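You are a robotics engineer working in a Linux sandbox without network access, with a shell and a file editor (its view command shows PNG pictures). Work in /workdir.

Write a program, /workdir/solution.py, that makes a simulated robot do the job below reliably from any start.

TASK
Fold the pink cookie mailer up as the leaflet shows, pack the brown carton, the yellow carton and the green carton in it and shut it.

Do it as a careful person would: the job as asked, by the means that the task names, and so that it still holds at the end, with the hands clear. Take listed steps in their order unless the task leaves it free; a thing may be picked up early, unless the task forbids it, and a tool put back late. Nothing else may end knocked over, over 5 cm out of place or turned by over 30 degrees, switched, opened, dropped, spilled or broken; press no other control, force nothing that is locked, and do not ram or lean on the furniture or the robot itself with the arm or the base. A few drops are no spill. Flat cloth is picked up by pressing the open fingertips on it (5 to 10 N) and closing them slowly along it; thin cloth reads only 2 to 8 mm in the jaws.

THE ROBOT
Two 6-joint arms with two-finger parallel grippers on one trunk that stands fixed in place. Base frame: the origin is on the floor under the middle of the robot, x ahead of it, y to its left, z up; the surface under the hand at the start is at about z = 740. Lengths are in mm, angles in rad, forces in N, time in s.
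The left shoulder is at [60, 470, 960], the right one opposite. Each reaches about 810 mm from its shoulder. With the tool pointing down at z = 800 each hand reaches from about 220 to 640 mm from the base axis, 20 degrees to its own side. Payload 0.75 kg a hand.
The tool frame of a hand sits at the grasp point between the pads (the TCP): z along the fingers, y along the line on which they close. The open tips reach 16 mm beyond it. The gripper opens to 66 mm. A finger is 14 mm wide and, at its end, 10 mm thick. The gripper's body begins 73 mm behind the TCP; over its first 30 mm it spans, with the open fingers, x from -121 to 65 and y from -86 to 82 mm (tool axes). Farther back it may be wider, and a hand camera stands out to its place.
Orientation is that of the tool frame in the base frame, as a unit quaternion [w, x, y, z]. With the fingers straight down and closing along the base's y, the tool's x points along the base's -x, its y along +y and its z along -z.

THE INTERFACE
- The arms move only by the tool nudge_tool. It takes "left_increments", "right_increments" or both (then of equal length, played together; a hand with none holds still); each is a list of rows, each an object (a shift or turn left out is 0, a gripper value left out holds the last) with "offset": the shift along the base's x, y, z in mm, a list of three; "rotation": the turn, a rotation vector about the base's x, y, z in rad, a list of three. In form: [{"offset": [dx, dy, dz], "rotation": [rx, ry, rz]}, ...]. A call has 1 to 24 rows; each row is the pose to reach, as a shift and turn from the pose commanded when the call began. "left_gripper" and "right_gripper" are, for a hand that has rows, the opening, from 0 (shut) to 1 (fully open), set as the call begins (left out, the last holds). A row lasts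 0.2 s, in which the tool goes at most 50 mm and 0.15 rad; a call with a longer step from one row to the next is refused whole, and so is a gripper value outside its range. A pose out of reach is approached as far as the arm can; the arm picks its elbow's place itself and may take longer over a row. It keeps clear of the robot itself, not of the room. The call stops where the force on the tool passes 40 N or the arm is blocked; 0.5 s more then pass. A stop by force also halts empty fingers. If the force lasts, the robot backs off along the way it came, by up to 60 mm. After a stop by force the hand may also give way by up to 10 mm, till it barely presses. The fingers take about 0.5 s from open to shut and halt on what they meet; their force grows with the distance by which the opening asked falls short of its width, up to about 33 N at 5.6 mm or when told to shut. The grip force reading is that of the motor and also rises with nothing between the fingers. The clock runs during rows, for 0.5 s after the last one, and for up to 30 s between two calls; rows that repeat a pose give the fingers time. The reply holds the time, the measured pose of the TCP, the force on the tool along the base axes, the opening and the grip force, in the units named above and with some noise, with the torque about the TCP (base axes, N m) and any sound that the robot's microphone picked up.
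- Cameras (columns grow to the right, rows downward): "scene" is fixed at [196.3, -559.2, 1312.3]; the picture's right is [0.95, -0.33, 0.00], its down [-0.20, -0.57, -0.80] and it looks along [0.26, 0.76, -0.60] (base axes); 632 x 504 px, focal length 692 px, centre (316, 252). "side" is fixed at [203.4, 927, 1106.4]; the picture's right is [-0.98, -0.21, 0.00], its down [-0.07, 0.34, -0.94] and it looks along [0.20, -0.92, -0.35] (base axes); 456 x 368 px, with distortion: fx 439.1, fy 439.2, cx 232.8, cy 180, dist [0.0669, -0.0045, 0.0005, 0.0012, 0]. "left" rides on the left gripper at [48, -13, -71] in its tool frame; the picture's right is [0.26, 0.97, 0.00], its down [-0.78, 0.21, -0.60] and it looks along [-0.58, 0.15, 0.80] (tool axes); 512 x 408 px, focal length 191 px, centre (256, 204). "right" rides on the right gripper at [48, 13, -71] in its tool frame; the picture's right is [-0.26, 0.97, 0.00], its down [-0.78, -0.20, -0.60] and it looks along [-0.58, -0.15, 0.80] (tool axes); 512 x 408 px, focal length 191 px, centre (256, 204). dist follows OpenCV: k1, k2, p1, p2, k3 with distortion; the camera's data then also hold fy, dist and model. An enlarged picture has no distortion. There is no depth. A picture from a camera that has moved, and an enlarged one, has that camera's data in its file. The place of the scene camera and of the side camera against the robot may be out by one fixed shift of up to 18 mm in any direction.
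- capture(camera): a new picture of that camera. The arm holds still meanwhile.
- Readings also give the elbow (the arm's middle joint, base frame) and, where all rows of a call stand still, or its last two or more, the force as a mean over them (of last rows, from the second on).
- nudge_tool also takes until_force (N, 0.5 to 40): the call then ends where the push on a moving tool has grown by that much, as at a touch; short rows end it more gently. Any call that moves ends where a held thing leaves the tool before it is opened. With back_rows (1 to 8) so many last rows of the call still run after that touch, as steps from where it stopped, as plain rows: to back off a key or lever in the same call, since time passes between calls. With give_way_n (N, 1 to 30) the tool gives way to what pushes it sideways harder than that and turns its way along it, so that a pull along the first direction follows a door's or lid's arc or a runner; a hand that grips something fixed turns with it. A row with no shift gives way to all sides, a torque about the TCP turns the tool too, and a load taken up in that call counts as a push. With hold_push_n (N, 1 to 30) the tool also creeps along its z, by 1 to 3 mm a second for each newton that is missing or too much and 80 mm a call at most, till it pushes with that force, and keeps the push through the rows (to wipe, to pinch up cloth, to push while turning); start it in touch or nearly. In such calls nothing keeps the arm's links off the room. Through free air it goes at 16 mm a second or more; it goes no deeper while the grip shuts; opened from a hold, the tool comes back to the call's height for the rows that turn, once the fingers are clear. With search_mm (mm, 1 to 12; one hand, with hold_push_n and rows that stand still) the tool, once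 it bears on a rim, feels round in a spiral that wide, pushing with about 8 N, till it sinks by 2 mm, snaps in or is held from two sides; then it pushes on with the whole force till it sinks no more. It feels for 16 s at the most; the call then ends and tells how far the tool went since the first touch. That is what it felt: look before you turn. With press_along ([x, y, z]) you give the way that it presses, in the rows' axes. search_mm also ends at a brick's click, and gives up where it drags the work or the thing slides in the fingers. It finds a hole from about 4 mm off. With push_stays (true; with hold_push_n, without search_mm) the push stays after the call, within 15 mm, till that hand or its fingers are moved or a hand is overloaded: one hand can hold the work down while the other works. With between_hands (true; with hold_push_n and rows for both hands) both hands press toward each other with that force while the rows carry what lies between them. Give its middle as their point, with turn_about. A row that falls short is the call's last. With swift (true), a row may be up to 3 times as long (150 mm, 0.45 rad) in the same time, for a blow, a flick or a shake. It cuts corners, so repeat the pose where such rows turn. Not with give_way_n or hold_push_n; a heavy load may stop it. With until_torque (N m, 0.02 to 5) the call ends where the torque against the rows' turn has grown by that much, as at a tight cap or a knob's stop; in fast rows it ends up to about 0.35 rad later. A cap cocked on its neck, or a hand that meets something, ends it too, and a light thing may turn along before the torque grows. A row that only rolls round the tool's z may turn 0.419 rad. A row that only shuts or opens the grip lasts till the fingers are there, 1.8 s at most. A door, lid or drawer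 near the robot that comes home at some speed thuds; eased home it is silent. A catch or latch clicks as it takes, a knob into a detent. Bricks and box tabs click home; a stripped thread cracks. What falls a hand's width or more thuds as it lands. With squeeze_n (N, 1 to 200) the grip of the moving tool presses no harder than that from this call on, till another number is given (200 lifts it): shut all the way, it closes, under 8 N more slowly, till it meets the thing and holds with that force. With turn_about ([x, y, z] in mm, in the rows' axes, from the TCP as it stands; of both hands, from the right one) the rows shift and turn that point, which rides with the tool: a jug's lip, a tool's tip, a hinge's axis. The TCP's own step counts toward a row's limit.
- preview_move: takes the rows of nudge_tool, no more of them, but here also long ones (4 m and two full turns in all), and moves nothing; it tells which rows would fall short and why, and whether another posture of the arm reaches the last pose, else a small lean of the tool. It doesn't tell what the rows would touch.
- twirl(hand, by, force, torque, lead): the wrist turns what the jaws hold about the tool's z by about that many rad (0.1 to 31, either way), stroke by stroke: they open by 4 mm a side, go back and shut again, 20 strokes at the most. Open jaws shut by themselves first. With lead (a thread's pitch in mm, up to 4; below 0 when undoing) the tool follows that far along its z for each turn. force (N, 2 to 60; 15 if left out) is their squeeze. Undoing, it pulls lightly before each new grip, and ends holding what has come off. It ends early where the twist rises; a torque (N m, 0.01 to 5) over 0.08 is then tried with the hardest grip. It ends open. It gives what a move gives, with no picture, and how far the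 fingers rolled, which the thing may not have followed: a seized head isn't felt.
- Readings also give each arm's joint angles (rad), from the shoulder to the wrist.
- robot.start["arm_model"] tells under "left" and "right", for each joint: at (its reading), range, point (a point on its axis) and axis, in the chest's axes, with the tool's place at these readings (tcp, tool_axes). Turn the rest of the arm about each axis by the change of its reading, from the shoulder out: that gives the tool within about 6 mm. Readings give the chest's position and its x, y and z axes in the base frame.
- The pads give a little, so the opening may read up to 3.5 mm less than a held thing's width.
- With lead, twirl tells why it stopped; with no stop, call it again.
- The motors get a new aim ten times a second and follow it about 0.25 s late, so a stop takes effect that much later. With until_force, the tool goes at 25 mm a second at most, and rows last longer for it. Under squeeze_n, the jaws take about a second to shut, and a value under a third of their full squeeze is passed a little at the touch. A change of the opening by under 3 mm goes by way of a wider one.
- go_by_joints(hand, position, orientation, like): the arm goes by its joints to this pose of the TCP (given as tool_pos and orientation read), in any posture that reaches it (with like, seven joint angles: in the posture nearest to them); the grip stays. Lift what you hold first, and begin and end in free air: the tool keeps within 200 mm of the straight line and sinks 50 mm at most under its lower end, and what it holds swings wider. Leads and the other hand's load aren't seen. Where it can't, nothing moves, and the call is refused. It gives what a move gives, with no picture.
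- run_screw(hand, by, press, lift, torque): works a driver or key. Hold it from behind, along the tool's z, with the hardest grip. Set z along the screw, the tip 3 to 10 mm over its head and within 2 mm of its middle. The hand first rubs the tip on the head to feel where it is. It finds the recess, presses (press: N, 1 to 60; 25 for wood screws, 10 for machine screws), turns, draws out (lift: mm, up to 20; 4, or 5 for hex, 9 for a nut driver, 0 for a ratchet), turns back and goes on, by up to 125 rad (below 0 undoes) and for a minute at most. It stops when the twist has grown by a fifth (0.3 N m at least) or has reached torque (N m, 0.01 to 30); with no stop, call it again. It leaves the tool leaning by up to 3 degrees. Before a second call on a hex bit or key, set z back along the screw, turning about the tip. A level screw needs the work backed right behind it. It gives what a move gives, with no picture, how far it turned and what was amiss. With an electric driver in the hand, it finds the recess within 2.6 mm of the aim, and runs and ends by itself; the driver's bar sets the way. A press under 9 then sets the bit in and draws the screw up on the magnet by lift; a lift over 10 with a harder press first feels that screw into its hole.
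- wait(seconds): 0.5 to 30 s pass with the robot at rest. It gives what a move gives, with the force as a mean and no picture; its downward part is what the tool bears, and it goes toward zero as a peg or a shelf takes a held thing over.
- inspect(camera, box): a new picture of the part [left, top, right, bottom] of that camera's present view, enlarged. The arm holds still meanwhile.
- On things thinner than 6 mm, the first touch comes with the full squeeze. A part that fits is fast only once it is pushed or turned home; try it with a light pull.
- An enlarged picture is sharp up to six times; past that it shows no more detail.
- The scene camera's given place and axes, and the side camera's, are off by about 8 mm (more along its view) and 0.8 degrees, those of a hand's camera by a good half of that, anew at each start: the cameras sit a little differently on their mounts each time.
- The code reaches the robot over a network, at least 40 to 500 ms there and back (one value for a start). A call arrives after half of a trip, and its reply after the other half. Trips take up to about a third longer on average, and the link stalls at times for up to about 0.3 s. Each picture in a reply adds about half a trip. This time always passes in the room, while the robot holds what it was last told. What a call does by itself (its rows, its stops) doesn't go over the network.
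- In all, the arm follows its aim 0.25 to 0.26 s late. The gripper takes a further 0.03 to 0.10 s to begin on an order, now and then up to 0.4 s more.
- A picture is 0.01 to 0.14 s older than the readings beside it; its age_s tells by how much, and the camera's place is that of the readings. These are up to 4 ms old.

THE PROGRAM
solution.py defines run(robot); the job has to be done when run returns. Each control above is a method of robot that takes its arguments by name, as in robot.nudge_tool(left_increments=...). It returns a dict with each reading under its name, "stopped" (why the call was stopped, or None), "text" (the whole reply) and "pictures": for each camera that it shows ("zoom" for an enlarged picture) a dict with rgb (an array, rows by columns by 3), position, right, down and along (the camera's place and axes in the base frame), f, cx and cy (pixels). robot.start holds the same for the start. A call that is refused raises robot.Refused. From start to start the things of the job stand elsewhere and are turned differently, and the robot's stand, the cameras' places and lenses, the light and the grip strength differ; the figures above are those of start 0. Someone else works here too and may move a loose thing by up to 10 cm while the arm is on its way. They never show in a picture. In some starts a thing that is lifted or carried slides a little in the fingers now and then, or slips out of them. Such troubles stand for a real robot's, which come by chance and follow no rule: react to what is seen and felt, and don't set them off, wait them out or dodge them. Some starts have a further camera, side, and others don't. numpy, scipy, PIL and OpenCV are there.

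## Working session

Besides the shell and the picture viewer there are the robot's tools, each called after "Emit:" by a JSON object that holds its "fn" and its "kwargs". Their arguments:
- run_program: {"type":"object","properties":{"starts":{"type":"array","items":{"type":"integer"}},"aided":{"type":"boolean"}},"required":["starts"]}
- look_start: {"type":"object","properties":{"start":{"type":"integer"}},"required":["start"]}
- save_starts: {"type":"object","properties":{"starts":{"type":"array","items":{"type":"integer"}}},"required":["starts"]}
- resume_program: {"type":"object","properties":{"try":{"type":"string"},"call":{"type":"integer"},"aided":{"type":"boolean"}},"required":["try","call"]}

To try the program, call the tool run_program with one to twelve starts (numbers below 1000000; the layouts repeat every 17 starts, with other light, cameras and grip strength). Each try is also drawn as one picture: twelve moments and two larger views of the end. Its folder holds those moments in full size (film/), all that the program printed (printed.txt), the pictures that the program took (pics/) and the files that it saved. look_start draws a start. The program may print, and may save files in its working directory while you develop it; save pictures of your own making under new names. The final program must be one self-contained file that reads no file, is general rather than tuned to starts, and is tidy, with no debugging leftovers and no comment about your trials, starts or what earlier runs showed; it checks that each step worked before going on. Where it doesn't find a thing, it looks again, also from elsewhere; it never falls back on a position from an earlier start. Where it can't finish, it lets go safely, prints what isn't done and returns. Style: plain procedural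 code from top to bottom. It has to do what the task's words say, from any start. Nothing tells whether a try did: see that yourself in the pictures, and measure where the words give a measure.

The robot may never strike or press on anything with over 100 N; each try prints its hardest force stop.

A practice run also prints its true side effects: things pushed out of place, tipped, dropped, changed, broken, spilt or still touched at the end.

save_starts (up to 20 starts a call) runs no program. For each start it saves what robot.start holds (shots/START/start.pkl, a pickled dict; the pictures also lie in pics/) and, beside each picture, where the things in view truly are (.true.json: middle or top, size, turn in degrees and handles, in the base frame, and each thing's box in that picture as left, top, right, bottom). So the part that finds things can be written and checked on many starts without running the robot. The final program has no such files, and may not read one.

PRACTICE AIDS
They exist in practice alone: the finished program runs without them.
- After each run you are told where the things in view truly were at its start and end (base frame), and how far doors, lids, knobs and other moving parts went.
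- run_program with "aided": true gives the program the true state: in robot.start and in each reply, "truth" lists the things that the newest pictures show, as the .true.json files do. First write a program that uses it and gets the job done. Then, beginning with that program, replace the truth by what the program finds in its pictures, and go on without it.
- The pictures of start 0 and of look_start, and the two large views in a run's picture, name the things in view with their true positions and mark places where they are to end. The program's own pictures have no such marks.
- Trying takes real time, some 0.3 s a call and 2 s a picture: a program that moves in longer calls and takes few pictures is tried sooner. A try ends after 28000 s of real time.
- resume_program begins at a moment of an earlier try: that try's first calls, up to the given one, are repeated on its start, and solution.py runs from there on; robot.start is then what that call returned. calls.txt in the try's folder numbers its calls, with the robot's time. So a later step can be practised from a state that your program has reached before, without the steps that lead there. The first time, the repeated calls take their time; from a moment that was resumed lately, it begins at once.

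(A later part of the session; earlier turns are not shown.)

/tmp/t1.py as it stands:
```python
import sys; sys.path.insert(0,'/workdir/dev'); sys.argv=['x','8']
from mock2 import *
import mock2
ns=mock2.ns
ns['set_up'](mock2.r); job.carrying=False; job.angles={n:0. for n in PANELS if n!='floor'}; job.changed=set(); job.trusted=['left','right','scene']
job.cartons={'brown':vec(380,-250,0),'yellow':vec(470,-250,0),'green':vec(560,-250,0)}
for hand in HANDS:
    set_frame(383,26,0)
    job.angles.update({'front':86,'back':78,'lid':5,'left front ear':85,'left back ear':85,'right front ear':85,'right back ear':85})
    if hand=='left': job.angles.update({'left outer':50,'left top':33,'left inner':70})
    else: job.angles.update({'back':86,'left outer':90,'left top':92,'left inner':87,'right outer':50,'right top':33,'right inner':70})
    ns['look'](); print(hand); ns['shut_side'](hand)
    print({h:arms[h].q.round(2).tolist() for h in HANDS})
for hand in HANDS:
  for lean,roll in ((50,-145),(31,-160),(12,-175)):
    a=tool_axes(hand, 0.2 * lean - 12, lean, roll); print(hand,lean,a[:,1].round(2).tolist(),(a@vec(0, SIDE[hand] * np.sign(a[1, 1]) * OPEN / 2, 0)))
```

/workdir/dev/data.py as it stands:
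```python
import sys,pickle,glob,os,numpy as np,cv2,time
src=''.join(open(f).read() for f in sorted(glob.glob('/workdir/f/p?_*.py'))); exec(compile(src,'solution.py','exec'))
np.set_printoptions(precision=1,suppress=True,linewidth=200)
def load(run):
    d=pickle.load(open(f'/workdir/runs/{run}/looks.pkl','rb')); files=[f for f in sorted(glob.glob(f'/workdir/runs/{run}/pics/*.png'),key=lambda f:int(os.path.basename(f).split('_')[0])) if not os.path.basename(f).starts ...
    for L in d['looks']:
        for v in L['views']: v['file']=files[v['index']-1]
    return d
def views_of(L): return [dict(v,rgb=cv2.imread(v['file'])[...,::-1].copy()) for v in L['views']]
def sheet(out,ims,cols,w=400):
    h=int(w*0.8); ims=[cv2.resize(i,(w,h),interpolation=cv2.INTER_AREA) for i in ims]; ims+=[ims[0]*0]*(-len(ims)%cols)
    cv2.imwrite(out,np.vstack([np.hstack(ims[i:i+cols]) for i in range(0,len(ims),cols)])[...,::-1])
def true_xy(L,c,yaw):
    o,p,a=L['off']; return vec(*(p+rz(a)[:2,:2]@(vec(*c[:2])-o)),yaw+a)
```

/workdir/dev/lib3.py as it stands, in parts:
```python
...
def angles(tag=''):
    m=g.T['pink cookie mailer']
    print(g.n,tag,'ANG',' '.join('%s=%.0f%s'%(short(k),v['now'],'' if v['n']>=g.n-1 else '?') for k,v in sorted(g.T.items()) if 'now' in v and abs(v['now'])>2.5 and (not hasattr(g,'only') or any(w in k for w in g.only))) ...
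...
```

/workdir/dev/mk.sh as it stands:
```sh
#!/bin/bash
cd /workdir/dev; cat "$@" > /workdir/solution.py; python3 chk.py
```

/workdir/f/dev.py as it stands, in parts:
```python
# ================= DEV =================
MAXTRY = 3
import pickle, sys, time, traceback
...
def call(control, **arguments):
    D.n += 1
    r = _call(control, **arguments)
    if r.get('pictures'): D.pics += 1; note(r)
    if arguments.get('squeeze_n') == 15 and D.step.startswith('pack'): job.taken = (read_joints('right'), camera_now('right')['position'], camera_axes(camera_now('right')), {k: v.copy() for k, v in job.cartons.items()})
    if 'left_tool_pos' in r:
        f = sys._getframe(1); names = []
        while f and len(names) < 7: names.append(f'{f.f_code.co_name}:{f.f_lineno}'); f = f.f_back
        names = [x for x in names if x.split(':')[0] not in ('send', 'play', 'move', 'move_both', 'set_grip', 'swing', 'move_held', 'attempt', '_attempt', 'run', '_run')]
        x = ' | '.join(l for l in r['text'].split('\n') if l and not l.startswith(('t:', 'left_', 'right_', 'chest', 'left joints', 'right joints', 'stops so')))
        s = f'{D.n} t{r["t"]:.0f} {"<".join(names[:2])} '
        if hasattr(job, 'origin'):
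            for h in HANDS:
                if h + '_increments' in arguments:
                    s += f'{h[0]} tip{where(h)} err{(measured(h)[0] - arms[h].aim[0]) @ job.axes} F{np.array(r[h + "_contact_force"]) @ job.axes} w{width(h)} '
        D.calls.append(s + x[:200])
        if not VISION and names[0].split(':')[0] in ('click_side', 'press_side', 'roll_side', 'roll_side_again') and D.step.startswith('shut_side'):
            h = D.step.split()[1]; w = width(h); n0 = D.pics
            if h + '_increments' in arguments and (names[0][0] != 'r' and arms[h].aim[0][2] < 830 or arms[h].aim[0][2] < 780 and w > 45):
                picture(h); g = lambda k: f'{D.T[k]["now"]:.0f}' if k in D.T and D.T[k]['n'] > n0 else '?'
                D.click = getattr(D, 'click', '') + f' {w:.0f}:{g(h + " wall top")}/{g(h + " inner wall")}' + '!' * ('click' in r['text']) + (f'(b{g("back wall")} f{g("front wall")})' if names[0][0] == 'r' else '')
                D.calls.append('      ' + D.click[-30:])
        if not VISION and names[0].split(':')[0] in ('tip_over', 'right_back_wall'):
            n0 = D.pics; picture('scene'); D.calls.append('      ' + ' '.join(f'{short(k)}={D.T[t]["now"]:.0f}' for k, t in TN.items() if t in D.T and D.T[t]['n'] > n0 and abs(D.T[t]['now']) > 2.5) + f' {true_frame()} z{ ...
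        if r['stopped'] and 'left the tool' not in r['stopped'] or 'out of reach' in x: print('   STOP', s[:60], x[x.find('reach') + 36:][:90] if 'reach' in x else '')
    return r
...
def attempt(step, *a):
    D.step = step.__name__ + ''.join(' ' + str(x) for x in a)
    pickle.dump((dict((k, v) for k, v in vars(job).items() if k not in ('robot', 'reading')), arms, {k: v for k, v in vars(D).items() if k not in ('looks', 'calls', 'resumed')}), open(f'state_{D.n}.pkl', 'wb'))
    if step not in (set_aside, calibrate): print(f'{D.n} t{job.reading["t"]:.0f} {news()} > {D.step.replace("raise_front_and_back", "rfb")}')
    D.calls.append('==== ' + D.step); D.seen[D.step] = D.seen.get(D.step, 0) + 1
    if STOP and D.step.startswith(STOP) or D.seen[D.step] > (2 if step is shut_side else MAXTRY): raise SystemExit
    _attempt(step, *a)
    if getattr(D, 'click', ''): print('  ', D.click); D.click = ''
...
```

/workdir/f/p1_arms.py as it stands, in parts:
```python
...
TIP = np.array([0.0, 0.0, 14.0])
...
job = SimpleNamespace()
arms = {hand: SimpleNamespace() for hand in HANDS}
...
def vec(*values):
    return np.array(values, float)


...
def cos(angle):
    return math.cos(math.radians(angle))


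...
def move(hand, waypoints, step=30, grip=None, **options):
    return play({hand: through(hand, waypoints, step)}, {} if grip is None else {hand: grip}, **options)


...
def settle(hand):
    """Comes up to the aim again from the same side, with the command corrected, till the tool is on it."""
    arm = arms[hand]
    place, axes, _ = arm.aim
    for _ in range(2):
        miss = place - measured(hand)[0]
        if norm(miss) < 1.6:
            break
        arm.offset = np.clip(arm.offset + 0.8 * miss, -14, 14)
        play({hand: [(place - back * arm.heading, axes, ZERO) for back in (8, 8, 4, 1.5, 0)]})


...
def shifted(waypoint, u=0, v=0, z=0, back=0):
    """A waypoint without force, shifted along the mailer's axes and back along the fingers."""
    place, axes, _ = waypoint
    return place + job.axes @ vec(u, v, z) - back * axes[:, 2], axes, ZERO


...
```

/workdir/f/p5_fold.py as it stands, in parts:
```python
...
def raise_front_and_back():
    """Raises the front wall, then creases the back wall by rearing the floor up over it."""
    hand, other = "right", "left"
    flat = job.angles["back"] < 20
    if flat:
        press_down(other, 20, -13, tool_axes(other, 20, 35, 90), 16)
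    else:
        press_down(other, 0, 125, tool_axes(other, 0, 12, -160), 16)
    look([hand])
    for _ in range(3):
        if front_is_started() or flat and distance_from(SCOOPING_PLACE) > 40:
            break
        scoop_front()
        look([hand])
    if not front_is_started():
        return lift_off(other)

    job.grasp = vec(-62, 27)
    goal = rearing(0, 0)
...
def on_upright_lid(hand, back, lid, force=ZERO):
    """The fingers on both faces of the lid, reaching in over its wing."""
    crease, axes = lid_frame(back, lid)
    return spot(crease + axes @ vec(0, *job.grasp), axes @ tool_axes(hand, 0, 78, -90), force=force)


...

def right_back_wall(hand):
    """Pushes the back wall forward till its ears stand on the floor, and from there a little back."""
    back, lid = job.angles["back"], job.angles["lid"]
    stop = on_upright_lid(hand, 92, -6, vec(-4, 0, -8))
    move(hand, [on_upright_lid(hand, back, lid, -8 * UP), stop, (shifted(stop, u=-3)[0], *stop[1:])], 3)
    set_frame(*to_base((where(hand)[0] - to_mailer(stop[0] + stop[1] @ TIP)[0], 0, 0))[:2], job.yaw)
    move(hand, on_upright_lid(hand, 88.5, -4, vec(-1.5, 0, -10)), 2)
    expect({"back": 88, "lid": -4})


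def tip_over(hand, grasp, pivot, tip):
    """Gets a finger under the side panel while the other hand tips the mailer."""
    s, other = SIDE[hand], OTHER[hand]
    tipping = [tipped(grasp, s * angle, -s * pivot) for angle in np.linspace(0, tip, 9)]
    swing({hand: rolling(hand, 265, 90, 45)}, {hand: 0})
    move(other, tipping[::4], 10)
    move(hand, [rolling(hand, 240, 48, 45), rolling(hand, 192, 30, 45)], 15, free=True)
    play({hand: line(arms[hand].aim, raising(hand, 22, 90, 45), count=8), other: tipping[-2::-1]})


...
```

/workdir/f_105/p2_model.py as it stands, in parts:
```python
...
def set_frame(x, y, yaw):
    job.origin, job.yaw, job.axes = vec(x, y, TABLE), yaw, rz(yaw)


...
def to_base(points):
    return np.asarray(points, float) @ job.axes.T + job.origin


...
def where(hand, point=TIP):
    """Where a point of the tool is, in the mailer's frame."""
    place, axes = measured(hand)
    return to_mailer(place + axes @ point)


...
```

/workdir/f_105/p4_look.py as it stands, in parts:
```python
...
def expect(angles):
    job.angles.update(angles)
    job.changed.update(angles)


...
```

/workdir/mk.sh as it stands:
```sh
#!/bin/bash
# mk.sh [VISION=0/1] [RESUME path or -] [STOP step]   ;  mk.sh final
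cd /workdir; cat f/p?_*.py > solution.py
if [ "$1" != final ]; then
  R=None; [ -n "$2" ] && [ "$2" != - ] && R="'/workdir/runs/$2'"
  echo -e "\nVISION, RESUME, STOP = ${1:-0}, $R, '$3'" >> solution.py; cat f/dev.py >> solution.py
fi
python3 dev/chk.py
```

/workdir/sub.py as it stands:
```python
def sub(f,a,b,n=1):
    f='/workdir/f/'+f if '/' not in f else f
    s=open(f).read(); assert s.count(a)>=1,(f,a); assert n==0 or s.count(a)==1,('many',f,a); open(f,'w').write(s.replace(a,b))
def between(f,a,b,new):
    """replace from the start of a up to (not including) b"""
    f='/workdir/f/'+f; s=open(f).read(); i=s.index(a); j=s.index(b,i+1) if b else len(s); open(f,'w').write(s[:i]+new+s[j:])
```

Emit:
{"fn": "resume_program", "kwargs": {"try": "105_start8", "call": 281, "aided": true}}

```text
start 8: the program ran to its end; ended at 799 s after 233 calls; force stops 0; side effects: none; picture: runs/106_start8/film.png
truly, at the start (base frame, mm): pink cookie mailer middle [377.0, 93.0, 741.0], turned -64.0 degrees; brown carton middle [342.0, -130.0, 754.0], turned 79.0 degrees; pink cookie mailer inside top [380.0, 95.0, 743.0], turned -64.0 degrees; yellow carton middle [573.0, -59.0, 754.0], turned -37.0 degrees; green carton middle [549.0, -219.0, 754.0], turned -20.0 degrees; pink cookie mailer front wall middle [305.0, 59.0, 741.0], turned to 0.0 degrees (shut 90.0, open 0.0); pink cookie mailer left front ear middle [257.0, 160.0, 741.0], turned to -0.0 degrees (shut 90.0, open 0.0); pink cookie mailer left outer wall middle [323.0, 204.0, 741.0], turned to -0.0 degrees (shut 90.0, open 0.0); pink cookie mailer back wall middle [449.0, 129.0, 741.0], turned to -0.0 degrees (shut 90.0, open 0.0); pink cookie mailer left wall top middle [309.0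, 233.0, 741.0], turned to -0.0 degrees (shut 90.0, open 0.0); pink cookie mailer right front ear middle [355.0, -42.0, 741.0], turned to -0.0 degrees (shut 90.0, open 0.0); pink cookie mailer left back ear middle [399.0, 229.0, 741.0], turned to 0.0 degrees (shut 90.0, open 0.0); pink cookie mailer right outer wall middle [430.0, -17.0, 741.0], turned to -0.0 degrees (shut 90.0, open 0.0); pink cookie mailer left inner wall middle [296.0, 261.0, 741.0], turned to -0.0 degrees (shut 90.0, open 0.0); pink cookie mailer right back ear middle [497.0, 27.0, 741.0], turned to 0.0 degrees (shut 90.0, open 0.0); pink cookie mailer right wall top middle [444.0, -46.0, 741.0], turned to -0.0 degrees (shut 90.0, open 0.0)
truly, at the end (base frame, mm): pink cookie mailer middle [327.0, 22.0, 741.0], turned -89.0 degrees; brown carton middle [349.0, -250.0, 754.0], turned 91.0 degrees; pink cookie mailer inside top [331.0, 23.0, 743.0], turned -89.0 degrees; yellow carton middle [482.0, -245.0, 754.0], turned -90.0 degrees; green carton middle [559.0, -246.0, 754.0], turned -89.0 degrees; pink cookie mailer left lid wing middle [409.0, 128.0, 844.0], turned to 0.4 degrees (shut 90.0, open 0.0); pink cookie mailer right lid wing middle [415.0, -78.0, 844.0], turned to -0.2 degrees (shut 90.0, open 0.0); pink cookie mailer left inner wall middle [325.0, 129.0, 807.0], turned to 75.5 degrees (shut 90.0, open 0.0); pink cookie mailer tuck flap middle [426.0, 25.0, 917.0], turned to 0.1 degrees (shut 90.0, open 0.0); pink cookie mailer left wall top middle [324.0, 153.0, 790.0], turned to 24.1 degrees (shut 90.0, open 0.0); pink cookie mailer lid middle [412.0, 25.0, 844.0], turned to 12.7 degrees (shut 90.0, open 0.0); pink cookie mailer left front ear middle [294.0, 113.0, 771.0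], turned to 85.1 degrees (shut 90.0, open 0.0); pink cookie mailer right front ear middle [299.0, -68.0, 771.0], turned to 90.5 degrees (shut 90.0, open 0.0); pink cookie mailer left back ear middle [367.0, 117.0, 776.0], turned to 81.9 degrees (shut 90.0, open 0.0); pink cookie mailer right back ear middle [372.0, -69.0, 776.0], turned to 83.2 degrees (shut 90.0, open 0.0); pink cookie mailer left outer wall middle [325.0, 134.0, 764.0], turned to 51.2 degrees (shut 90.0, open 0.0)
truly, parts that move: pink cookie mailer front wall turns from 90 (shut) to 0 (open) degrees: 0 at the start, -27.3 to 145.6 on the way, 85.8 at the end; pink cookie mailer left front ear turns from 90 (shut) to 0 (open) degrees: -0 at the start, -22.7 to 147.7 on the way, 85.1 at the end; pink cookie mailer left outer wall turns from 90 (shut) to 0 (open) degrees: -0 at the start, -2.2 to 90.7 on the way, 51.2 at the end; pink cookie mailer back wall turns from 90 (shut) to 0 (open) degrees: -0 at the start, -0 to 141.4 on the way, 66.3 at the end; pink cookie mailer left wall top turns from 90 (shut) to 0 (open) degrees: -0 at the start, -0 to 60.9 on the way, 24.1 at the end; pink cookie mailer right front ear turns from 90 (shut) to 0 (open) degrees: -0 at the start, -20.8 to 156.9 on the way, 90.5 at the end; pink cookie mailer left back ear turns from 90 (shut) to 0 (open) degrees: 0 at the start, -6.8 to 142.9 on the way, 81.9 at the end; pink cookie mailer right outer wall turns from 90 (shut) to 0 (open) degrees: -0 at the start, -0.9 to 2.9 on the way, 1.4 at the end
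281 t582 rfe=91 rbe=86 [378  20   0] > shut_side left
   392 track True lt 44/33 li 61/74
    52:61/76(b61 f85) 37:53/99 24:50/114 17:51/118 14:49/123 13:50/123 13:50/123 14:50/123 14:50/123 18:48/121 20:46/120 34:40/116 27:40/119 36:42/109 23:42/120 15:48/124 13:50/124 13:50/124 13:51/123 14:50/123 15:50/123 17:48/122 19:47/121 34:39/116 28:40/119 36:41/110 24:41/121 19:44/123 12:50/125 13:51/124 12:51/124 14:50/123 16:49/122 16:50/122 21:46/120 34:39/116 29:40/118 41:39/116
392 t676 back=68 lfe=84 lo=52 lt=44 li=61 [339  23   1] > shut_side left
   405 track True li 62/74
   421 track True li 60/74
   514 track True lt 109/24 FIX li 1/76 FIX
    52:35/95(b66 f86) 46:3/127 46:3/126 46:3/126 44:6/127 39:18/124 29:33/124 26:37/122 26:38/121 26:38/121 26:39/121 35:36/118 27:37/122 37:36/113 24:39/122 19:43/124 13:50/124 13:50/124 13:50/124 14:50/123 14:50/123 19:47/121 19:47/122 34:38/117 29:38/120 36:37/113 24:39/123 18:45/123 16:47/123 15:48/123 15:48/123 16:48/122 16:48/122 18:47/121 21:45/120 35:38/117 29:38/120 41:35/119
514 t798 lo=48 lt=24 li=76 [337  21   1] > shut_side left
END 514 t798 real 23:51+716 pics 107 cpu 34 | front=85 back=67 lid=11 lfe=86 lbe=84 lo=48 lt=24 li=76 rfe=92 rbe=84 [337.2  20.8   0.8]
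```

```bash
cd /workdir; head -52 runs/106_start8/trace.txt | cut -c1-260; ls runs/106_start8/pics | head -60 | tr '\n' ' '; cat dev/sh.py
```

```text
==== shut_side left
282 t587 pinch_lid:1650<shut_side:1751 r tip[  55.7 -170.2  149.5] err[-2.6 -0.6 -1. ] F[-0.1  0.8  1.7] w49.9 
283 t588 pinch_lid:1651<shut_side:1751 r tip[  55.2 -145.9   99.5] err[-3.2 -0.8 -0.9] F[-3.8 -2.6  1.4] w49.9 
286 t591 pinch_lid:1653<shut_side:1751 r tip[ 58.  -63.1  79.8] err[-1.4 -1.1 -2.8] F[-3.9 -2.3  2.6] w49.9 
287 t592 settle:381<pinch_lid:1654 r tip[ 60.  -61.8  82.6] err[ 0.7  0.2 -0.1] F[-4.6 -2.8  3.8] w49.9 
288 t593 pinch_lid:1655<shut_side:1751 r tip[ 60.1 -60.8  82.5] err[ 0.7  1.1 -0.2] F[1.5 1.3 3.7] w2.5 
289 t594 pinch_lid:1657<shut_side:1751 r tip[ 59.6 -61.1  82. ] err[ 0.3  0.9 -0.8] F[2.3 0.9 8.2] w2.5 
290 t595 look:1180<pinch_lid:1660 l tip[-46.5 105.2 224.5] err[ 1.3 -0.9  4.4] F[-1.1  1.  -1.4] w65.8 
      true [376.4  18.3   0. ]
      TRUE front=87 back=80 lid=13 rfe=91 rbe=83
      front=86 back=80 lid=12 lfe=86 lbe=82 rfe=92 rbe=85 [379.3  16.8   0.7]
294 t599 tip_over:1679<shut_side:1753 l tip[  1.1 265.7  88.8] err[-0.7  0.8 -1.4] F[ 1.7 -0.2  2.1] w0.0 
      front=87 back=80 lid=13 rfe=91 rbe=83 [376.4  18.3   0. ] z742.0 [379.3  16.8   0.7]
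296 t601 tip_over:1680<shut_side:1753 r tip[ 61.2 -74.5 108.3] err[1.  0.4 0.6] F[ 1.1 -0.5  0.6] w2.5 
      front=87 back=77 lid=13 rfe=91 rbe=83 [378.3  15.2   1. ] z778.0 [379.3  16.8   0.7]
298 t603 tip_over:1681<shut_side:1753 l tip[  0.3 193.3  28.4] err[-1.4  1.4 -1.7] F[-3.1  1.5  2.7] w0.0 
      back=77 lid=13 lbe=82 rfe=91 rbe=83 [377.3  14.2   1. ] z777.0 [379.3  16.8   0.7]
300 t606 tip_over:1682<shut_side:1753 l tip[  0.7 177.6  32. ] err[-1.   1.3 -2.9] F[-0.2  1.7 -3.2] w0.0 r tip[ 61.2 -57.7  85.5] err[0.9 0.6 3.4] F[-1.7 -1.4 -2.2] w2.5 
      back=77 lid=14 lfe=85 lbe=82 lo=27 lt=8 li=7 rfe=91 rbe=83 [376.4  18.3   1. ] z745.0 [379.3  16.8   0.7]
302 t608 right_back_wall:1669<shut_side:1755 r tip[ 43.9 -55.1  80.8] err[-3.8  3.2 -1.9] F[5.8 0.9 1.1] w2.5 
      back=80 lid=12 lfe=85 lbe=82 lo=31 lt=7 li=6 rfe=91 rbe=83 [354.4  20.6   1. ] z747.0 [379.3  16.8   0.7]
304 t609 right_back_wall:1671<shut_side:1755 r tip[ 52.8 -56.2  79.2] err[-2.   2.2 -3.5] F[-1.6 -0.1  9.7] w2.5 
      back=77 lid=13 lfe=85 lbe=82 lo=31 lt=7 li=6 rfe=91 rbe=83 [353.4  19.6   1. ] z748.0 [372.2  16.8   0.7]
306 t615 roll_side:1687<shut_side:1759 l tip[ 0.2 92.3 89.6] err[6.7 6.5 2.9] F[1.9 7.5 4.8] w0.0 
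307 t616 roll_side:1688<shut_side:1759 l tip[ -6.5 110.8  88.9] err[-0.1 -1.3  1.9] F[ 3.4 -4.9  1.4] w52.1 
308 t620 roll_side:1689<shut_side:1759 l tip[-1.7 73.7 15.9] err[-0.9 -0.5 -2. ] F[-2.8  2.4  2.2] w52.4 
       52:61/76(b61 f85)
310 t621 click_side:1714<shut_side:1760 l tip[-1.1 79.5 16.7] err[-1.  -0.7 -3.3] F[ 2.1 -6.   1. ] w36.9 
       52:61/76(b61 f85) 37:53/99
312 t622 click_side:1714<shut_side:1760 l tip[-0.6 84.7 18.9] err[-0.4 -0.6 -4.1] F[ 2.7 -7.6 -4.5] w23.7 
      76(b61 f85) 37:53/99 24:50/114
314 t624 click_side:1714<shut_side:1760 l tip[-1.4 88.6 21.3] err[-1.2 -0.6 -4.7] F[ 4.4 -7.7 -4.5] w17.4 
      ) 37:53/99 24:50/114 17:51/118
316 t625 click_side:1715<shut_side:1760 l tip[-2.2 90.3 19.3] err[-2.   1.1 -6.7] F[ 4.2 -7.3  7.3] w14.3 
       24:50/114 17:51/118 14:49/123
318 t626 click_side:1717<shut_side:1760 l tip[-3.5 90.8 18.2] err[-3.2  1.5 -7.8] F[ 3.7 -7.2  8.5] w13.2 
       17:51/118 14:49/123 13:50/123
320 t627 click_side:1718<shut_side:1760 l tip[-2.8 91.3 17.3] err[-2.5  2.1 -6.7] F[ 2.9 -5.3  8.6] w13.2 
       14:49/123 13:50/123 13:50/123
322 t628 click_side:1717<shut_side:1760 l tip[-3.2 90.9 16.4] err[-3.   1.6 -7.5] F[ 2.6 -4.6  8.7] w14.0 
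       13:50/123 13:50/123 14:50/123
324 t629 click_side:1718<shut_side:1760 l tip[-3.9 90.7 15.5] err[-3.7  1.4 -5.4] F[ 0.1 -3.2 13.5] w14.4 
       13:50/123 14:50/123 14:50/123
326 t630 click_side:1717<shut_side:1760 l tip[-3.7 88.6 15.5] err[-3.5 -0.5 -5.5] F[ 2.2 -7.9 14.4] w17.9 
       14:50/123 14:50/123 18:48/121
328 t632 click_side:1718<shut_side:1760 l tip[-3.3 87.9 15.6] err[-3.2 -1.2 -1.4] F[-2.7 -1.4 16.3] w20.0 
       14:50/123 18:48/121 20:46/120
330 t633 click_side:1719<shut_side:1760 l tip[-0.1 84.2 17.4] err[ 0.  -2.   1.4] F[-1.5  0.5 -3.2] w34.2 
       18:48/121 20:46/120 34:40/116
332 t634 click_side:1720<shut_side:1760 l tip[-0.1 83.9 16.4] err[-0.1 -4.1  0.4] F[ 2.2 -7.  -0.7] w27.0 
       20:46/120 34:40/116 27:40/119
334 t635 click_side:1714<shut_side:1760 l tip[-1.7 81.4 16.1] err[-1.5  1.2 -3.9] F[-3.2  5.3  1.6] w36.0 
319_zoom.json 319_zoom.png 322_zoom.json 322_zoom.png 323_zoom.json 323_zoom.png 330_zoom.json 330_zoom.png 331_zoom.json 331_zoom.png 332_zoom.json 332_zoom.png 334_scene.json 334_scene.png 336_scene.json 336_scene.png 338_scene.json 338_scene.png 340_scene.json 340_scene.png 342_scene.json 342_scene.png 344_scene.json 344_scene.png 348_left.json 348_left.png 350_left.json 350_left.png 352_left.json 352_left.png 354_left.json 354_left.png 356_left.json 356_left.png 358_left.json 358_left.png 360_left.json 360_left.png 362_left.json 362_left.png 364_left.json 364_left.png 366_left.json 366_left.png 368_left.json 368_left.png 370_left.json 370_left.png 372_left.json 372_left.png 374_left.json 374_left.png 376_left.json 376_left.png 378_left.json 378_left.png 380_left.json 380_left.png 382_left.json 382_left.png import sys; sys.path.insert(0,'/workdir/dev')
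from data import *
# sh.py run n0 n1 [cams] [w]
d=load(sys.argv[1]); a,b=int(sys.argv[2]),int(sys.argv[3]); cams=sys.argv[4].split(',') if len(sys.argv)>4 else None; ims=[]
for L in d['looks']:
    if a<=L['n']<=b and L['kind']=='track':
        for v in views_of(L):
            if cams is None or v['name'] in cams:
                im=v['rgb'].copy(); cv2.putText(im,f"{L['n']} {v['name']}",(5,25),0,.8,(255,255,0),2); ims.append(im)
sheet('v/s.png',ims,min(4,len(ims)),int(sys.argv[5]) if len(sys.argv)>5 else 400)
```

```bash
cd /workdir && grep -l "wait\|dwell" runs/*/solution.py | tr '\n' ' ' | sed 's/runs\///g; s/\/solution.py//g' | cut -c1-900; echo; grep -h " wait" runs/*/calls.txt | wc -l; for r in runs/10[2-5]_*; do echo "$r $(grep -h 'vary' $r/printed.txt) $(grep -h 'crease_front' $r/printed.txt | head -1 | cut -c1-60) | $(grep -h 'TRUE' $r/trace.txt | grep 'back=[6-9]' | sed -n '1p;$p' | sed 's/ *TRUE//' | cut -c1-30 | tr '\n' '|')"; done; ls dev
```

```text
010_start12 011_start12 025_start12 026_start12 028_start12 028_start14 028_start5 029_start12 029_start14 030_start12 030_start14 034_start12 036_start12 037_start12 039_start12 041_start12 042_start12 043_start12 045_start12 046_start12 050_start12 051_start12 052_start12 053_start12 054_start12 063_start12 067_start12 068_start12 069_start12 070_start12 071_start12 072_start12 073_start12 074_start12 075_start12 076_start12 077_start12 078_start12 079_start12 080_start12 081_start12 082_start12 083_start12 084_start12 085_start12 086_start12 087_start12 088_start12 089_start12 090_start12 091_start12 092_start12 093_start12 094_start12 095_start12 096_start12 097_start12 098_start12 099_start12 100_start12 101_start12 103_start0 103_start1 103_start12 103_start13 103_start16 103_start7 103_start8 103_start9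 104_start0 104_start12 104_start13 104_start15 104_start4 104_start5 104_start

418
runs/102_start0   | 
runs/102_start12  247 t487 crease_front | front=30 back=68 [383.7  48.4   9.6] | 
runs/102_start8   | 
runs/102_start9  269 t471 crease_front | front=36 back=68 lfe=-10 [406.    9. | 
runs/103_start0  224 t449 crease_front | front=36 back=74 lfe=-4 [393.5  22.3 | 
runs/103_start1  252 t531 crease_front | front=39 back=74 [383.9  22.8   4.6] | 
runs/103_start12  203 t419 crease_front | front=55 back=74 [378.6  17.9   2.5] | 
runs/103_start13  220 t390 crease_front | front=35 back=74 [396.7  23.5   6.9] | 
runs/103_start16  247 t493 crease_front | front=36 back=74 lfe=-3 [394.3  22.6 | 
runs/103_start7  205 t373 crease_front | front=36 back=74 [394.8  23.3   5.9] | 
runs/103_start8  200 t389 crease_front | front=36 back=74 lfe=-4 [392.2  25.2 | 
runs/103_start9  209 t398 crease_front | front=38 back=74 lfe=-4 [390.   26.1 | 
runs/104_start0 vary 138 25 229 t491 front=37 back=70 lfe=-6 [397  20   8] > crease_fron |  front=90 back=71 lfe=-19| front=90 back=72 lfe=87 li=71|
runs/104_start12 vary 146 10 205 t443 front=39 back=71 rfe=-0 [393  21   6] > crease_fron |  front=89 back=72 lfe=-21| front=90 back=76 lfe=88 li=71|
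runs/104_start13 vary 138 25 227 t422 front=36 back=70 lfe=0 ro=-0 [398  21   7] > crease |  front=90 back=70 lfe=-18| front=89 back=74 lfe=85 li=71|
runs/104_start15 vary 146 25 204 t427 front=38 back=72 [392  22   7] > crease_front |  front=89 back=72 lfe=-16| front=90 back=76 lfe=86 li=71|
runs/104_start4 vary 150 15 206 t472 front=40 back=73 lid=6 [393  21   6] > crease_front |  front=89 back=72 lid=6| front=90 back=78 lid=5 lfe=88|
runs/104_start5 vary 146 25 204 t442 front=38 back=72 lfe=-0 [389  24   5] > crease_fron |  front=89 back=72 lfe=-7 rfe=-| front=90 back=78 lfe=86 li=70|
runs/104_start8 vary 146 10 201 t408 front=36 back=72 [396  23   7] > crease_front |  front=88 back=72 lfe=-6 rfe=-| front=90 back=75 lfe=89 li=70|
runs/104_start9 vary 150 15 230 t456 front=38 back=73 lid=5 [390  22   5] > crease_front |  front=89 back=73 lid=6 lfe=-1| front=90 back=77 lid=5 lfe=88|
runs/105_start0 vary 160  | 
runs/105_start12 vary 165 206 t443 front=39 back=75 lid=16 lfe=-3 [391  25   6] > crea |  front=89 back=74 lid=17 lfe=-| front=89 back=80 lid=16 lfe=9|
runs/105_start13 vary 160 203 t388 front=37 back=73 lid=11 lfe=-2 [394  18   8] > crea |  front=88 back=73 lid=11 lfe=-| front=88 back=78 lid=11 lfe=8|
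runs/105_start15 vary 170  | 
runs/105_start4 vary 165 208 t483 front=40 back=74 lid=17 [391  21   6] > crease_fron |  front=90 back=74 lid=16 lfe=-| front=89 back=80 lid=16 lfe=8|
runs/105_start5 vary 170 190 t411 front=39 back=74 lid=17 [395  26   6] > crease_fron |  front=89 back=74 lid=17 lfe=-| front=88 back=81 lid=16 lfe=8|
runs/105_start8 vary 165 204 t423 front=36 back=73 lid=13 [394  22   6] > crease_fron |  front=88 back=73 lid=13 lfe=-| front=88 back=80 lid=13 lfe=8|
runs/105_start9 vary 165 239 t476 front=38 back=74 lid=15 rt=3 [391  21   7] > crease |  front=89 back=73 lid=16 lfe=-| front=89 back=78 lid=16 lfe=8|
an.py
an10.py
an11.py
an12.py
an13.py
an14.py
an2.py
an3.py
an4.py
an5.py
an6.py
an7.py
an8.py
an9.py
cal.pkl
cal2.py
chk.py
col1.py
coll.py
data.py
e.py
ev_c.py
ev_t.py
ex.py
fit0.py
geo.py
lib0.py
lib1.py
lib2.py
lib3.py
m2.py
mk.sh
mock.py
mock2.py
model.py
o1.py
o2.py
opt.py
outl.py
scan1.py
sh.py
sh.sh
sheet.py
st.py
st2.py
st3.py
st4.py
st5.py
top.py
top2.py
top3.py
util.py
vb.py
vis1.py
vt.py
vt.sh
```

```bash
cd /workdir && python3 - <<'E'
from sub import *
between('p5_fold.py','def right_back_wall(hand):','def tip_over(','''def right_back_wall(hand):
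    """Pushes the back wall forward till its ears stand on the floor, and from there a little back."""
    back, lid = job.angles["back"], job.angles["lid"]
    stop = on_upright_lid(hand, 92, -4, vec(-5, 0, -14))
    move(hand, on_upright_lid(hand, back, lid, vec(-14 * cos(back), 0, -14)), 3)
    move(hand, [on_upright_lid(hand, 90, max(lid, 0), vec(-3, 0, -14)), stop], 3)
    set_frame(*(job.origin + to_base(where(hand)) - stop[0] - stop[1] @ TIP)[:2], job.yaw)
    upright = where(hand)[0] + 4
    for _ in range(7):
        miss = upright - where(hand)[0]
        if abs(miss) < 1.2:
            break
        move(hand, (shifted(arms[hand].aim, u=np.clip(miss, -3, 3))[0], *stop[1:]))
    expect({"back": 88, "lid": 0})


''')
sub('p5_fold.py','''    for _ in range(3):
        for opening, v, z in ((36''','''    for _ in range(2):
        for opening, v, z in ((36''')
sub('dev.py',"(names[0][0] != 'r' and arms[h].aim[0][2] < 830 or arms[h].aim[0][2] < 780 and w > 45):","(arguments.get('squeeze_n') in (15, 3) or names[0][0] == 'p' and arms[h].aim[2][2] < -20 or names[0][0] == 'r' and arms[h].aim[0][2] < 780 and w > 45):")
sub('dev.py',"in ('tip_over', 'right_back_wall'):","in ('right_back_wall',):")
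E
./mk.sh 0 105_start8/state_281.pkl; python3 /tmp/t1.py 2>&1 | head
```

```text
left
   fr roll_side_again:1708<shut_side:1763 l:tip-Linner -4@4/6 l:finger-Linner -3@5/6 l:finger-Ltop 0@5/6 l:finger-Louter 0@5/6
{'left': [0.77, 0.22, 1.87, -0.18, 0.91, -2.27], 'right': [0.25, 0.57, 1.93, 1.64, 1.26, -2.46]}
right
   fr pinch_front:1391<shut_side:1757 l:finger-Ltop 2@5/6
   fr roll_side_again:1708<shut_side:1763 r:tip-Rinner -4@4/6 r:finger-Rinner -4@5/6 r:finger-Rtop 0@5/6 r:finger-Router 0@5/6
      roll_side_again:1710<shut_side:1763 l:cam-r:rail 10@2/3
      roll_side_again:1711<shut_side:1763 l:cam-r:rail 11@0/6 l:cam-r:plate 11@3/6
      click_side:1720<shut_side:1766 l:cam-r:plate 15@0/3
{'left': [0.69, 0.14, 2.07, 0.58, 0.7, 1.85], 'right': [0.86, 0.3, 1.75, -0.19, 0.97, -2.18]}
```

```bash
cd /workdir && sed -i 's/^MAXTRY = 3/MAXTRY, MAXSIDE = 2, 1/; s/(2 if step is shut_side else MAXTRY)/(MAXSIDE if step is shut_side else MAXTRY)/' f/dev.py && ./mk.sh 0 105_start8/state_281.pkl
```

```text
(no output)
```

Emit:
{"fn": "resume_program", "kwargs": {"try": "105_start8", "call": 281, "aided": true}}

```text
start 8: the program ran to its end; ended at 1098 s after 354 calls; force stops 0; side effects: none; picture: runs/107_start8/film.png
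truly, at the start (base frame, mm): pink cookie mailer middle [377.0, 93.0, 741.0], turned -64.0 degrees; brown carton middle [342.0, -130.0, 754.0], turned 79.0 degrees; pink cookie mailer inside top [380.0, 95.0, 743.0], turned -64.0 degrees; yellow carton middle [573.0, -59.0, 754.0], turned -37.0 degrees; green carton middle [549.0, -219.0, 754.0], turned -20.0 degrees; pink cookie mailer front wall middle [305.0, 59.0, 741.0], turned to 0.0 degrees (shut 90.0, open 0.0); pink cookie mailer left front ear middle [257.0, 160.0, 741.0], turned to -0.0 degrees (shut 90.0, open 0.0); pink cookie mailer left outer wall middle [323.0, 204.0, 741.0], turned to -0.0 degrees (shut 90.0, open 0.0); pink cookie mailer back wall middle [449.0, 129.0, 741.0], turned to -0.0 degrees (shut 90.0, open 0.0); pink cookie mailer left wall top middle [309.0, 233.0, 741.0], turned to -0.0 degrees (shut 90.0, open 0.0); pink cookie mailer right front ear middle [355.0, -42.0, 741.0], turned to -0.0 degrees (shut 90.0, open 0.0); pink cookie mailer left back ear middle [399.0, 229.0, 741.0], turned to 0.0 degrees (shut 90.0, open 0.0); pink cookie mailer right outer wall middle [430.0, -17.0, 741.0], turned to -0.0 degrees (shut 90.0, open 0.0); pink cookie mailer left inner wall middle [296.0, 261.0, 741.0], turned to -0.0 degrees (shut 90.0, open 0.0); pink cookie mailer right back ear middle [497.0, 27.0, 741.0], turned to 0.0 degrees (shut 90.0, open 0.0); pink cookie mailer right wall top middle [444.0, -46.0, 741.0], turned to -0.0 degrees (shut 90.0, open 0.0)
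truly, at the end (base frame, mm): pink cookie mailer middle [398.0, 5.0, 741.0], turned -100.0 degrees; brown carton middle [412.0, 50.0, 757.0], turned -100.0 degrees; pink cookie mailer inside top [402.0, 4.0, 743.0], turned -100.0 degrees; yellow carton middle [396.0, -36.0, 757.0], turned -102.0 degrees; green carton middle [404.0, 6.0, 757.0], turned -103.0 degrees; pink cookie mailer tuck flap middle [380.0, 9.0, 896.0], turned to 48.2 degrees (shut 90.0, open 0.0); pink cookie mailer right lid wing middle [392.0, -79.0, 835.0], turned to 85.9 degrees (shut 90.0, open 0.0); pink cookie mailer left lid wing middle [422.0, 86.0, 835.0], turned to 84.9 degrees (shut 90.0, open 0.0); pink cookie mailer right wall top middle [382.0, -84.0, 800.0], turned to 82.2 degrees (shut 90.0, open 0.0); pink cookie mailer lid middle [426.0, 0.0, 844.0], turned to 24.9 degrees (shut 90.0, open 0.0); pink cookie mailer left wall top middle [414.0, 94.0, 800.0], turned to 82.3 degrees (shut 90.0, open 0.0); pink cookie mailer right inner wall middle [382.0, -80.0, 772.0], turned to 97.0 degrees (shut 90.0, open 0.0); pink cookie mailer right outer wall middle [381.0, -87.0, 771.0], turned to 89.6 degrees (shut 90.0, open 0.0); pink cookie mailer left inner wall middle [414.0, 90.0, 772.0], turned to 97.0 degrees (shut 90.0, open 0.0); pink cookie mailer left outer wall middle [415.0, 97.0, 771.0], turned to 89.6 degrees (shut 90.0, open 0.0); pink cookie mailer front wall middle [348.0, 14.0, 770.0], turned to 91.3 degrees (shut 90.0, open 0.0)
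truly, parts that move: pink cookie mailer front wall turns from 90 (shut) to 0 (open) degrees: 0 at the start, 0 to 91.3 on the way, 91.3 at the end; pink cookie mailer left front ear turns from 90 (shut) to 0 (open) degrees: -0 at the start, -0 to 90.1 on the way, 89.5 at the end; pink cookie mailer left outer wall turns from 90 (shut) to 0 (open) degrees: -0 at the start, -0 to 90.4 on the way, 89.6 at the end; pink cookie mailer back wall turns from 90 (shut) to 0 (open) degrees: -0 at the start, -0 to 91.3 on the way, 91.3 at the end; pink cookie mailer left wall top turns from 90 (shut) to 0 (open) degrees: -0 at the start, -0 to 98.4 on the way, 82.3 at the end; pink cookie mailer right front ear turns from 90 (shut) to 0 (open) degrees: -0 at the start, -0 to 90.8 on the way, 89.5 at the end; pink cookie mailer left back ear turns from 90 (shut) to 0 (open) degrees: 0 at the start, 0 to 90.1 on the way, 89.5 at the end; pink cookie mailer right outer wall turns from 90 (shut) to 0 (open) degrees: -0 at the start, -0 to 90.5 on the way, 89.6 at the end
281 t582 rfe=91 rbe=86 [378  20   0] > shut_side left
   350 track True lt 96/82
    52:98/44(b86 f86) 9:69/111 16:77/102 9:77/103 26:82/97
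350 t662 back=83 lid=7 lbe=90 lo=90 lt=96 li=92 [379  20   1] > shut_side right
   361 track True lt 92/82 li 87/97
   407 track True rt 70/82 ri 108/97
    52:87/49(b83 f90) 9:70/110 24:81/98 9:81/99 15:82/97
413 t744 front=90 lt=82 li=95 rbe=90 ro=89 rt=70 ri=108 [380  20   0] > pack brown 45.5
   435 held [ 7.5 47.9 31. ] tilt 0 tip [ 5.5 47.  32.1] w38.8
   443 track True ri 108/97
449 t808 li=98 rt=81 [379  24   0] > pack yellow -45.5
   465 track True ri 26/97 FIX
   468 held [  3.5 -44.5  29. ] tilt 0 tip [  4.6 -44.9  30.4] w38.9
482 t854 lfe=91 lt=76 rt=85 ri=97 [379  18   0] > pack green 0
   499 track True lt 73/82 li 31/97 FIX rt 58/83 FIX ri -3/97 FIX
   504 held [ 6.1  4.  44. ] tilt 0 tip [ 5.3  3.6 44.9] w38.9
   518 yellow seen [383.7  -7.9   3. ] true [382.6 -23.9  -1. ] z 757.0 tilt 0
   518 green seen None true [384.3  17.1  -2. ] z 757.0 tilt 0
518 t915 rt=82 ri=100 [379  18   0] > fold_flaps left
   556 track True li 38/97 FIX
556 t986 tuck=49 lbe=93 lw=88 [385  14  -3] > fold_flaps right
585 t1031 tuck=46 rw=87 ri=97 [390   8  -6] > lower_lid
599 t1056 back=91 lid=26 ro=92 rt=77 [391   3 -11] > fold_flaps left
fold_flaps: the mailer has been moved
   612 track False
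617 t1076 li=92 [408  40 -15] > fold_flaps right
fold_flaps: the mailer has been moved
   630 track False lt 69/82
   635 track True lt 71/82
635 t1098 lt=71 [407   1 -11] > fold_flaps left
END 635 t1098 real 00:09+1151 pics 118 cpu 44 | front=91 back=92 lid=25 tuck=48 lfe=92 lbe=94 lw=86 lo=89 lt=71 li=92 rfe=94 rbe=91 rw=88 ro=92 rt=80 ri=96 [407.    0.9 -11.2]
```

```bash
cd /workdir; head -62 runs/107_start8/trace.txt | cut -c1-200 | tail -48
```

```text
297 t605 tip_over:1688<shut_side:1759 l tip[  0.2 177.3  30.5] err[-1.5  1.  -4.4] F[-0.6  1.9 -3.1] w0.0 r tip[ 62.1 -57.9  84.4] err[1.3 1.1 2.7] F[-0.9 -1.1 -2.5] w2.5 
298 t606 right_back_wall:1669<shut_side:1761 r tip[ 60.6 -58.   80.2] err[-0.2  1.  -1.4] F[ 3.5 -0.8 16. ] w2.5 
      back=78 lid=14 lfe=85 lbe=82 lo=29 lt=8 li=7 rfe=91 rbe=83 [377.4  18.2   1. ] z742.0 [379.1  17.1   0.5]
300 t609 right_back_wall:1670<shut_side:1761 r tip[ 49.5 -58.2  82.4] err[-0.5  0.8 -0.2] F[ 1.3 -5.2 16. ] w2.5 
      back=89 lfe=85 lbe=82 lo=30 lt=8 li=7 rfe=91 rbe=83 [376.4  18.3   1. ] z742.0 [379.1  17.1   0.5]
302 t610 right_back_wall:1677<shut_side:1761 r tip[ 52.8 -59.1  82.3] err[-0.8  0.8 -0.2] F[-2.3 -7.5 17.7] w2.5 
      back=88 lfe=85 lbe=82 lo=30 lt=8 li=7 rfe=91 rbe=83 [376.4  18.3   1. ] z742.0 [378.4  17.9   0.5]
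304 t611 right_back_wall:1677<shut_side:1761 r tip[ 53.8 -58.4  82.6] err[-1.2  1.4  0.1] F[-1.5 -6.4 17.1] w2.5 
      back=87 lfe=85 lbe=82 lo=30 lt=8 li=7 rfe=91 rbe=83 [376.4  18.3   1. ] z742.0 [378.4  17.9   0.5]
306 t616 roll_side:1693<shut_side:1765 l tip[-3.2 90.8 87.6] err[3.2 5.  1. ] F[-0.3  7.1  2. ] w0.0 
307 t618 roll_side:1694<shut_side:1765 l tip[ -5.  111.3  89.6] err[ 1.5 -0.8  2.6] F[ 3.2 -4.4  3. ] w52.1 
308 t621 roll_side:1695<shut_side:1765 l tip[-1.7 73.5 16.9] err[-1.  -0.7 -1. ] F[-4.   3.   2.5] w52.0 
       52:98/44(b86 f86)
310 t623 click_side:1720<shut_side:1766 l tip[-0.7 80.5 18.5] err[-0.5  0.3 -1.5] F[ 3.  -6.6 -2. ] w35.8 
311 t624 click_side:1720<shut_side:1766 l tip[-1.7 85.4 18.2] err[-1.5  0.2 -4.7] F[-0.2  0.5 -0.5] w25.3 stopped in row 2 (left hand): the held thing left the tool; the commanded pose is now the meas
312 t626 click_side:1720<shut_side:1766 l tip[ 1.9 84.5 19.3] err[ 1.7 -0.4 -3.7] F[ 1.1 -2.1 -1.3] w20.9 r tip[ 57.1 -56.5  81.7] err[ 1.9  3.3 -0.9] F[ 3.3 -4.4 16. ] w2.9 
313 t627 click_side:1720<shut_side:1766 l tip[ 3.  91.  19.7] err[ 3.   2.1 -6.3] F[ 4.  -0.6 -3.3] w8.8 
314 t628 click_side:1721<shut_side:1766 l tip[ 2.8 91.6 18.9] err[ 2.6  2.7 -7.1] F[ 2.5 -2.8 10.4] w8.9 
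315 t630 click_side:1723<shut_side:1766 l tip[ 2.  91.  18.9] err[ 1.9  2.1 -7.1] F[ 3.6 -3.1  8.7] w8.7 
       52:98/44(b86 f86) 9:69/111
317 t631 click_side:1724<shut_side:1766 l tip[ 2.  91.  18.9] err[ 1.9  2.1 -5.1] F[ 1.3 -0.5 13. ] w8.7 
318 t632 click_side:1723<shut_side:1766 l tip[ 1.8 91.3 18. ] err[ 1.7  2.4 -6. ] F[ 0.3  1.  13.3] w9.0 
319 t633 click_side:1724<shut_side:1766 l tip[ 2.2 91.3 17.6] err[ 2.1  2.4 -3.4] F[-1.2  1.5 17.6] w9.5 
320 t634 click_side:1723<shut_side:1766 l tip[ 1.5 91.5 14.3] err[ 1.4  2.6 -6.7] F[ 0.9 -0.4 11.9] w9.5 
321 t635 click_side:1724<shut_side:1766 l tip[ 1.  91.7 11. ] err[ 0.9  2.7 -6. ] F[ 0.5 -0.6 13.1] w9.7 
322 t636 click_side:1725<shut_side:1766 l tip[ 2.7 84.  13.3] err[ 2.4 -1.9 -2.8] F[ 1.   1.  -2.1] w34.5 
323 t637 click_side:1726<shut_side:1766 l tip[ 3.5 88.6 13. ] err[ 3.3  0.8 -3.1] F[ 0.9 -0.9 -0.1] w16.4 
      44(b86 f86) 9:69/111 16:77/102
325 t639 click_side:1720<shut_side:1766 l tip[ 1.1 78.6 17.7] err[ 0.9 -1.2 -2.3] F[-3.5  5.   1. ] w35.9 
326 t640 click_side:1720<shut_side:1766 l tip[ 2.3 84.1 17.9] err[ 2.2 -0.8 -5.1] F[ 2.8 -3.5 -3.4] w22.4 
327 t640 click_side:1720<shut_side:1766 l tip[ 2.1 90.2 17.2] err[ 2.   1.2 -8.8] F[ 3.8 -4.3 -1.4] w8.8 
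328 t642 click_side:1721<shut_side:1766 l tip[ 2.1 90.1 17.7] err[ 2.   1.2 -8.3] F[ 5.8 -6.2 13.6] w8.8 
329 t643 click_side:1723<shut_side:1766 l tip[ 1.7 90.6 17.2] err[ 1.6  1.7 -8.8] F[ 5.5 -6.2 14.2] w9.1 
      6) 9:69/111 16:77/102 9:77/103
331 t644 click_side:1724<shut_side:1766 l tip[ 1.7 90.6 17.2] err[ 1.6  1.7 -6.8] F[ 3.6 -2.3 13.3] w9.1 
332 t644 click_side:1723<shut_side:1766 l tip[ 1.5 90.2 17.8] err[ 1.4  1.3 -6.2] F[ 2.4 -2.5 13.7] w9.3 
333 t645 click_side:1724<shut_side:1766 l tip[ 1.4 90.1 16.7] err[ 1.3  1.2 -4.3] F[ 1.  -1.6 15.4] w9.3 heard: click
334 t646 click_side:1723<shut_side:1766 l tip[ 2.1 90.5 16.7] err[ 2.   1.6 -4.3] F[ 2.2 -3.2 12.7] w9.5 
335 t648 click_side:1724<shut_side:1766 l tip[ 1.  90.4  9.9] err[ 0.9  1.5 -7.1] F[ 1.2 -1.9 10.9] w9.2 
336 t649 click_side:1725<shut_side:1766 l tip[ 2.2 83.3 15.3] err[ 2.  -2.5 -0.8] F[-1.3  1.4 -2.9] w33.4 
337 t650 click_side:1726<shut_side:1766 l tip[ 3.6 85.4 14.7] err[ 3.4 -2.3 -1.3] F[ 2.2 -2.5 -2.8] w26.5 
      11 16:77/102 9:77/103 26:82/97
339 t651 click_side:1730<shut_side:1766 l tip[ 1.3 85.9 22. ] err[ 1.2 -1.8 -2. ] F[ 3.2 -2.4 -3.3] w40.4 
340 t652 click_side:1731<shut_side:1766 l tip[-8.8 85.6 96.1] err[ 1.  -3.1 -3.9] F[-0.1  0.9 -2.3] w40.4 
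341 t654 unpinch:1374<shut_side:1768 r tip[ 58.7 -55.2  86. ] err[3.5 4.6 3.4] F[-0.2  0.  -2.1] w50.1 
342 t655 unpinch:1375<shut_side:1768 r tip[  61.5 -141.4  105.5] err[5.6 6.4 4.2] F[ 3.9  1.9 -3. ] w50.1 
343 t656 unpinch:1376<shut_side:1768 r tip[  60.9 -184.1  157.1] err[5.  3.8 5.8] F[ 4.4  1.4 -2.9] w50.1 
344 t657 regain:222<look:1180 
```

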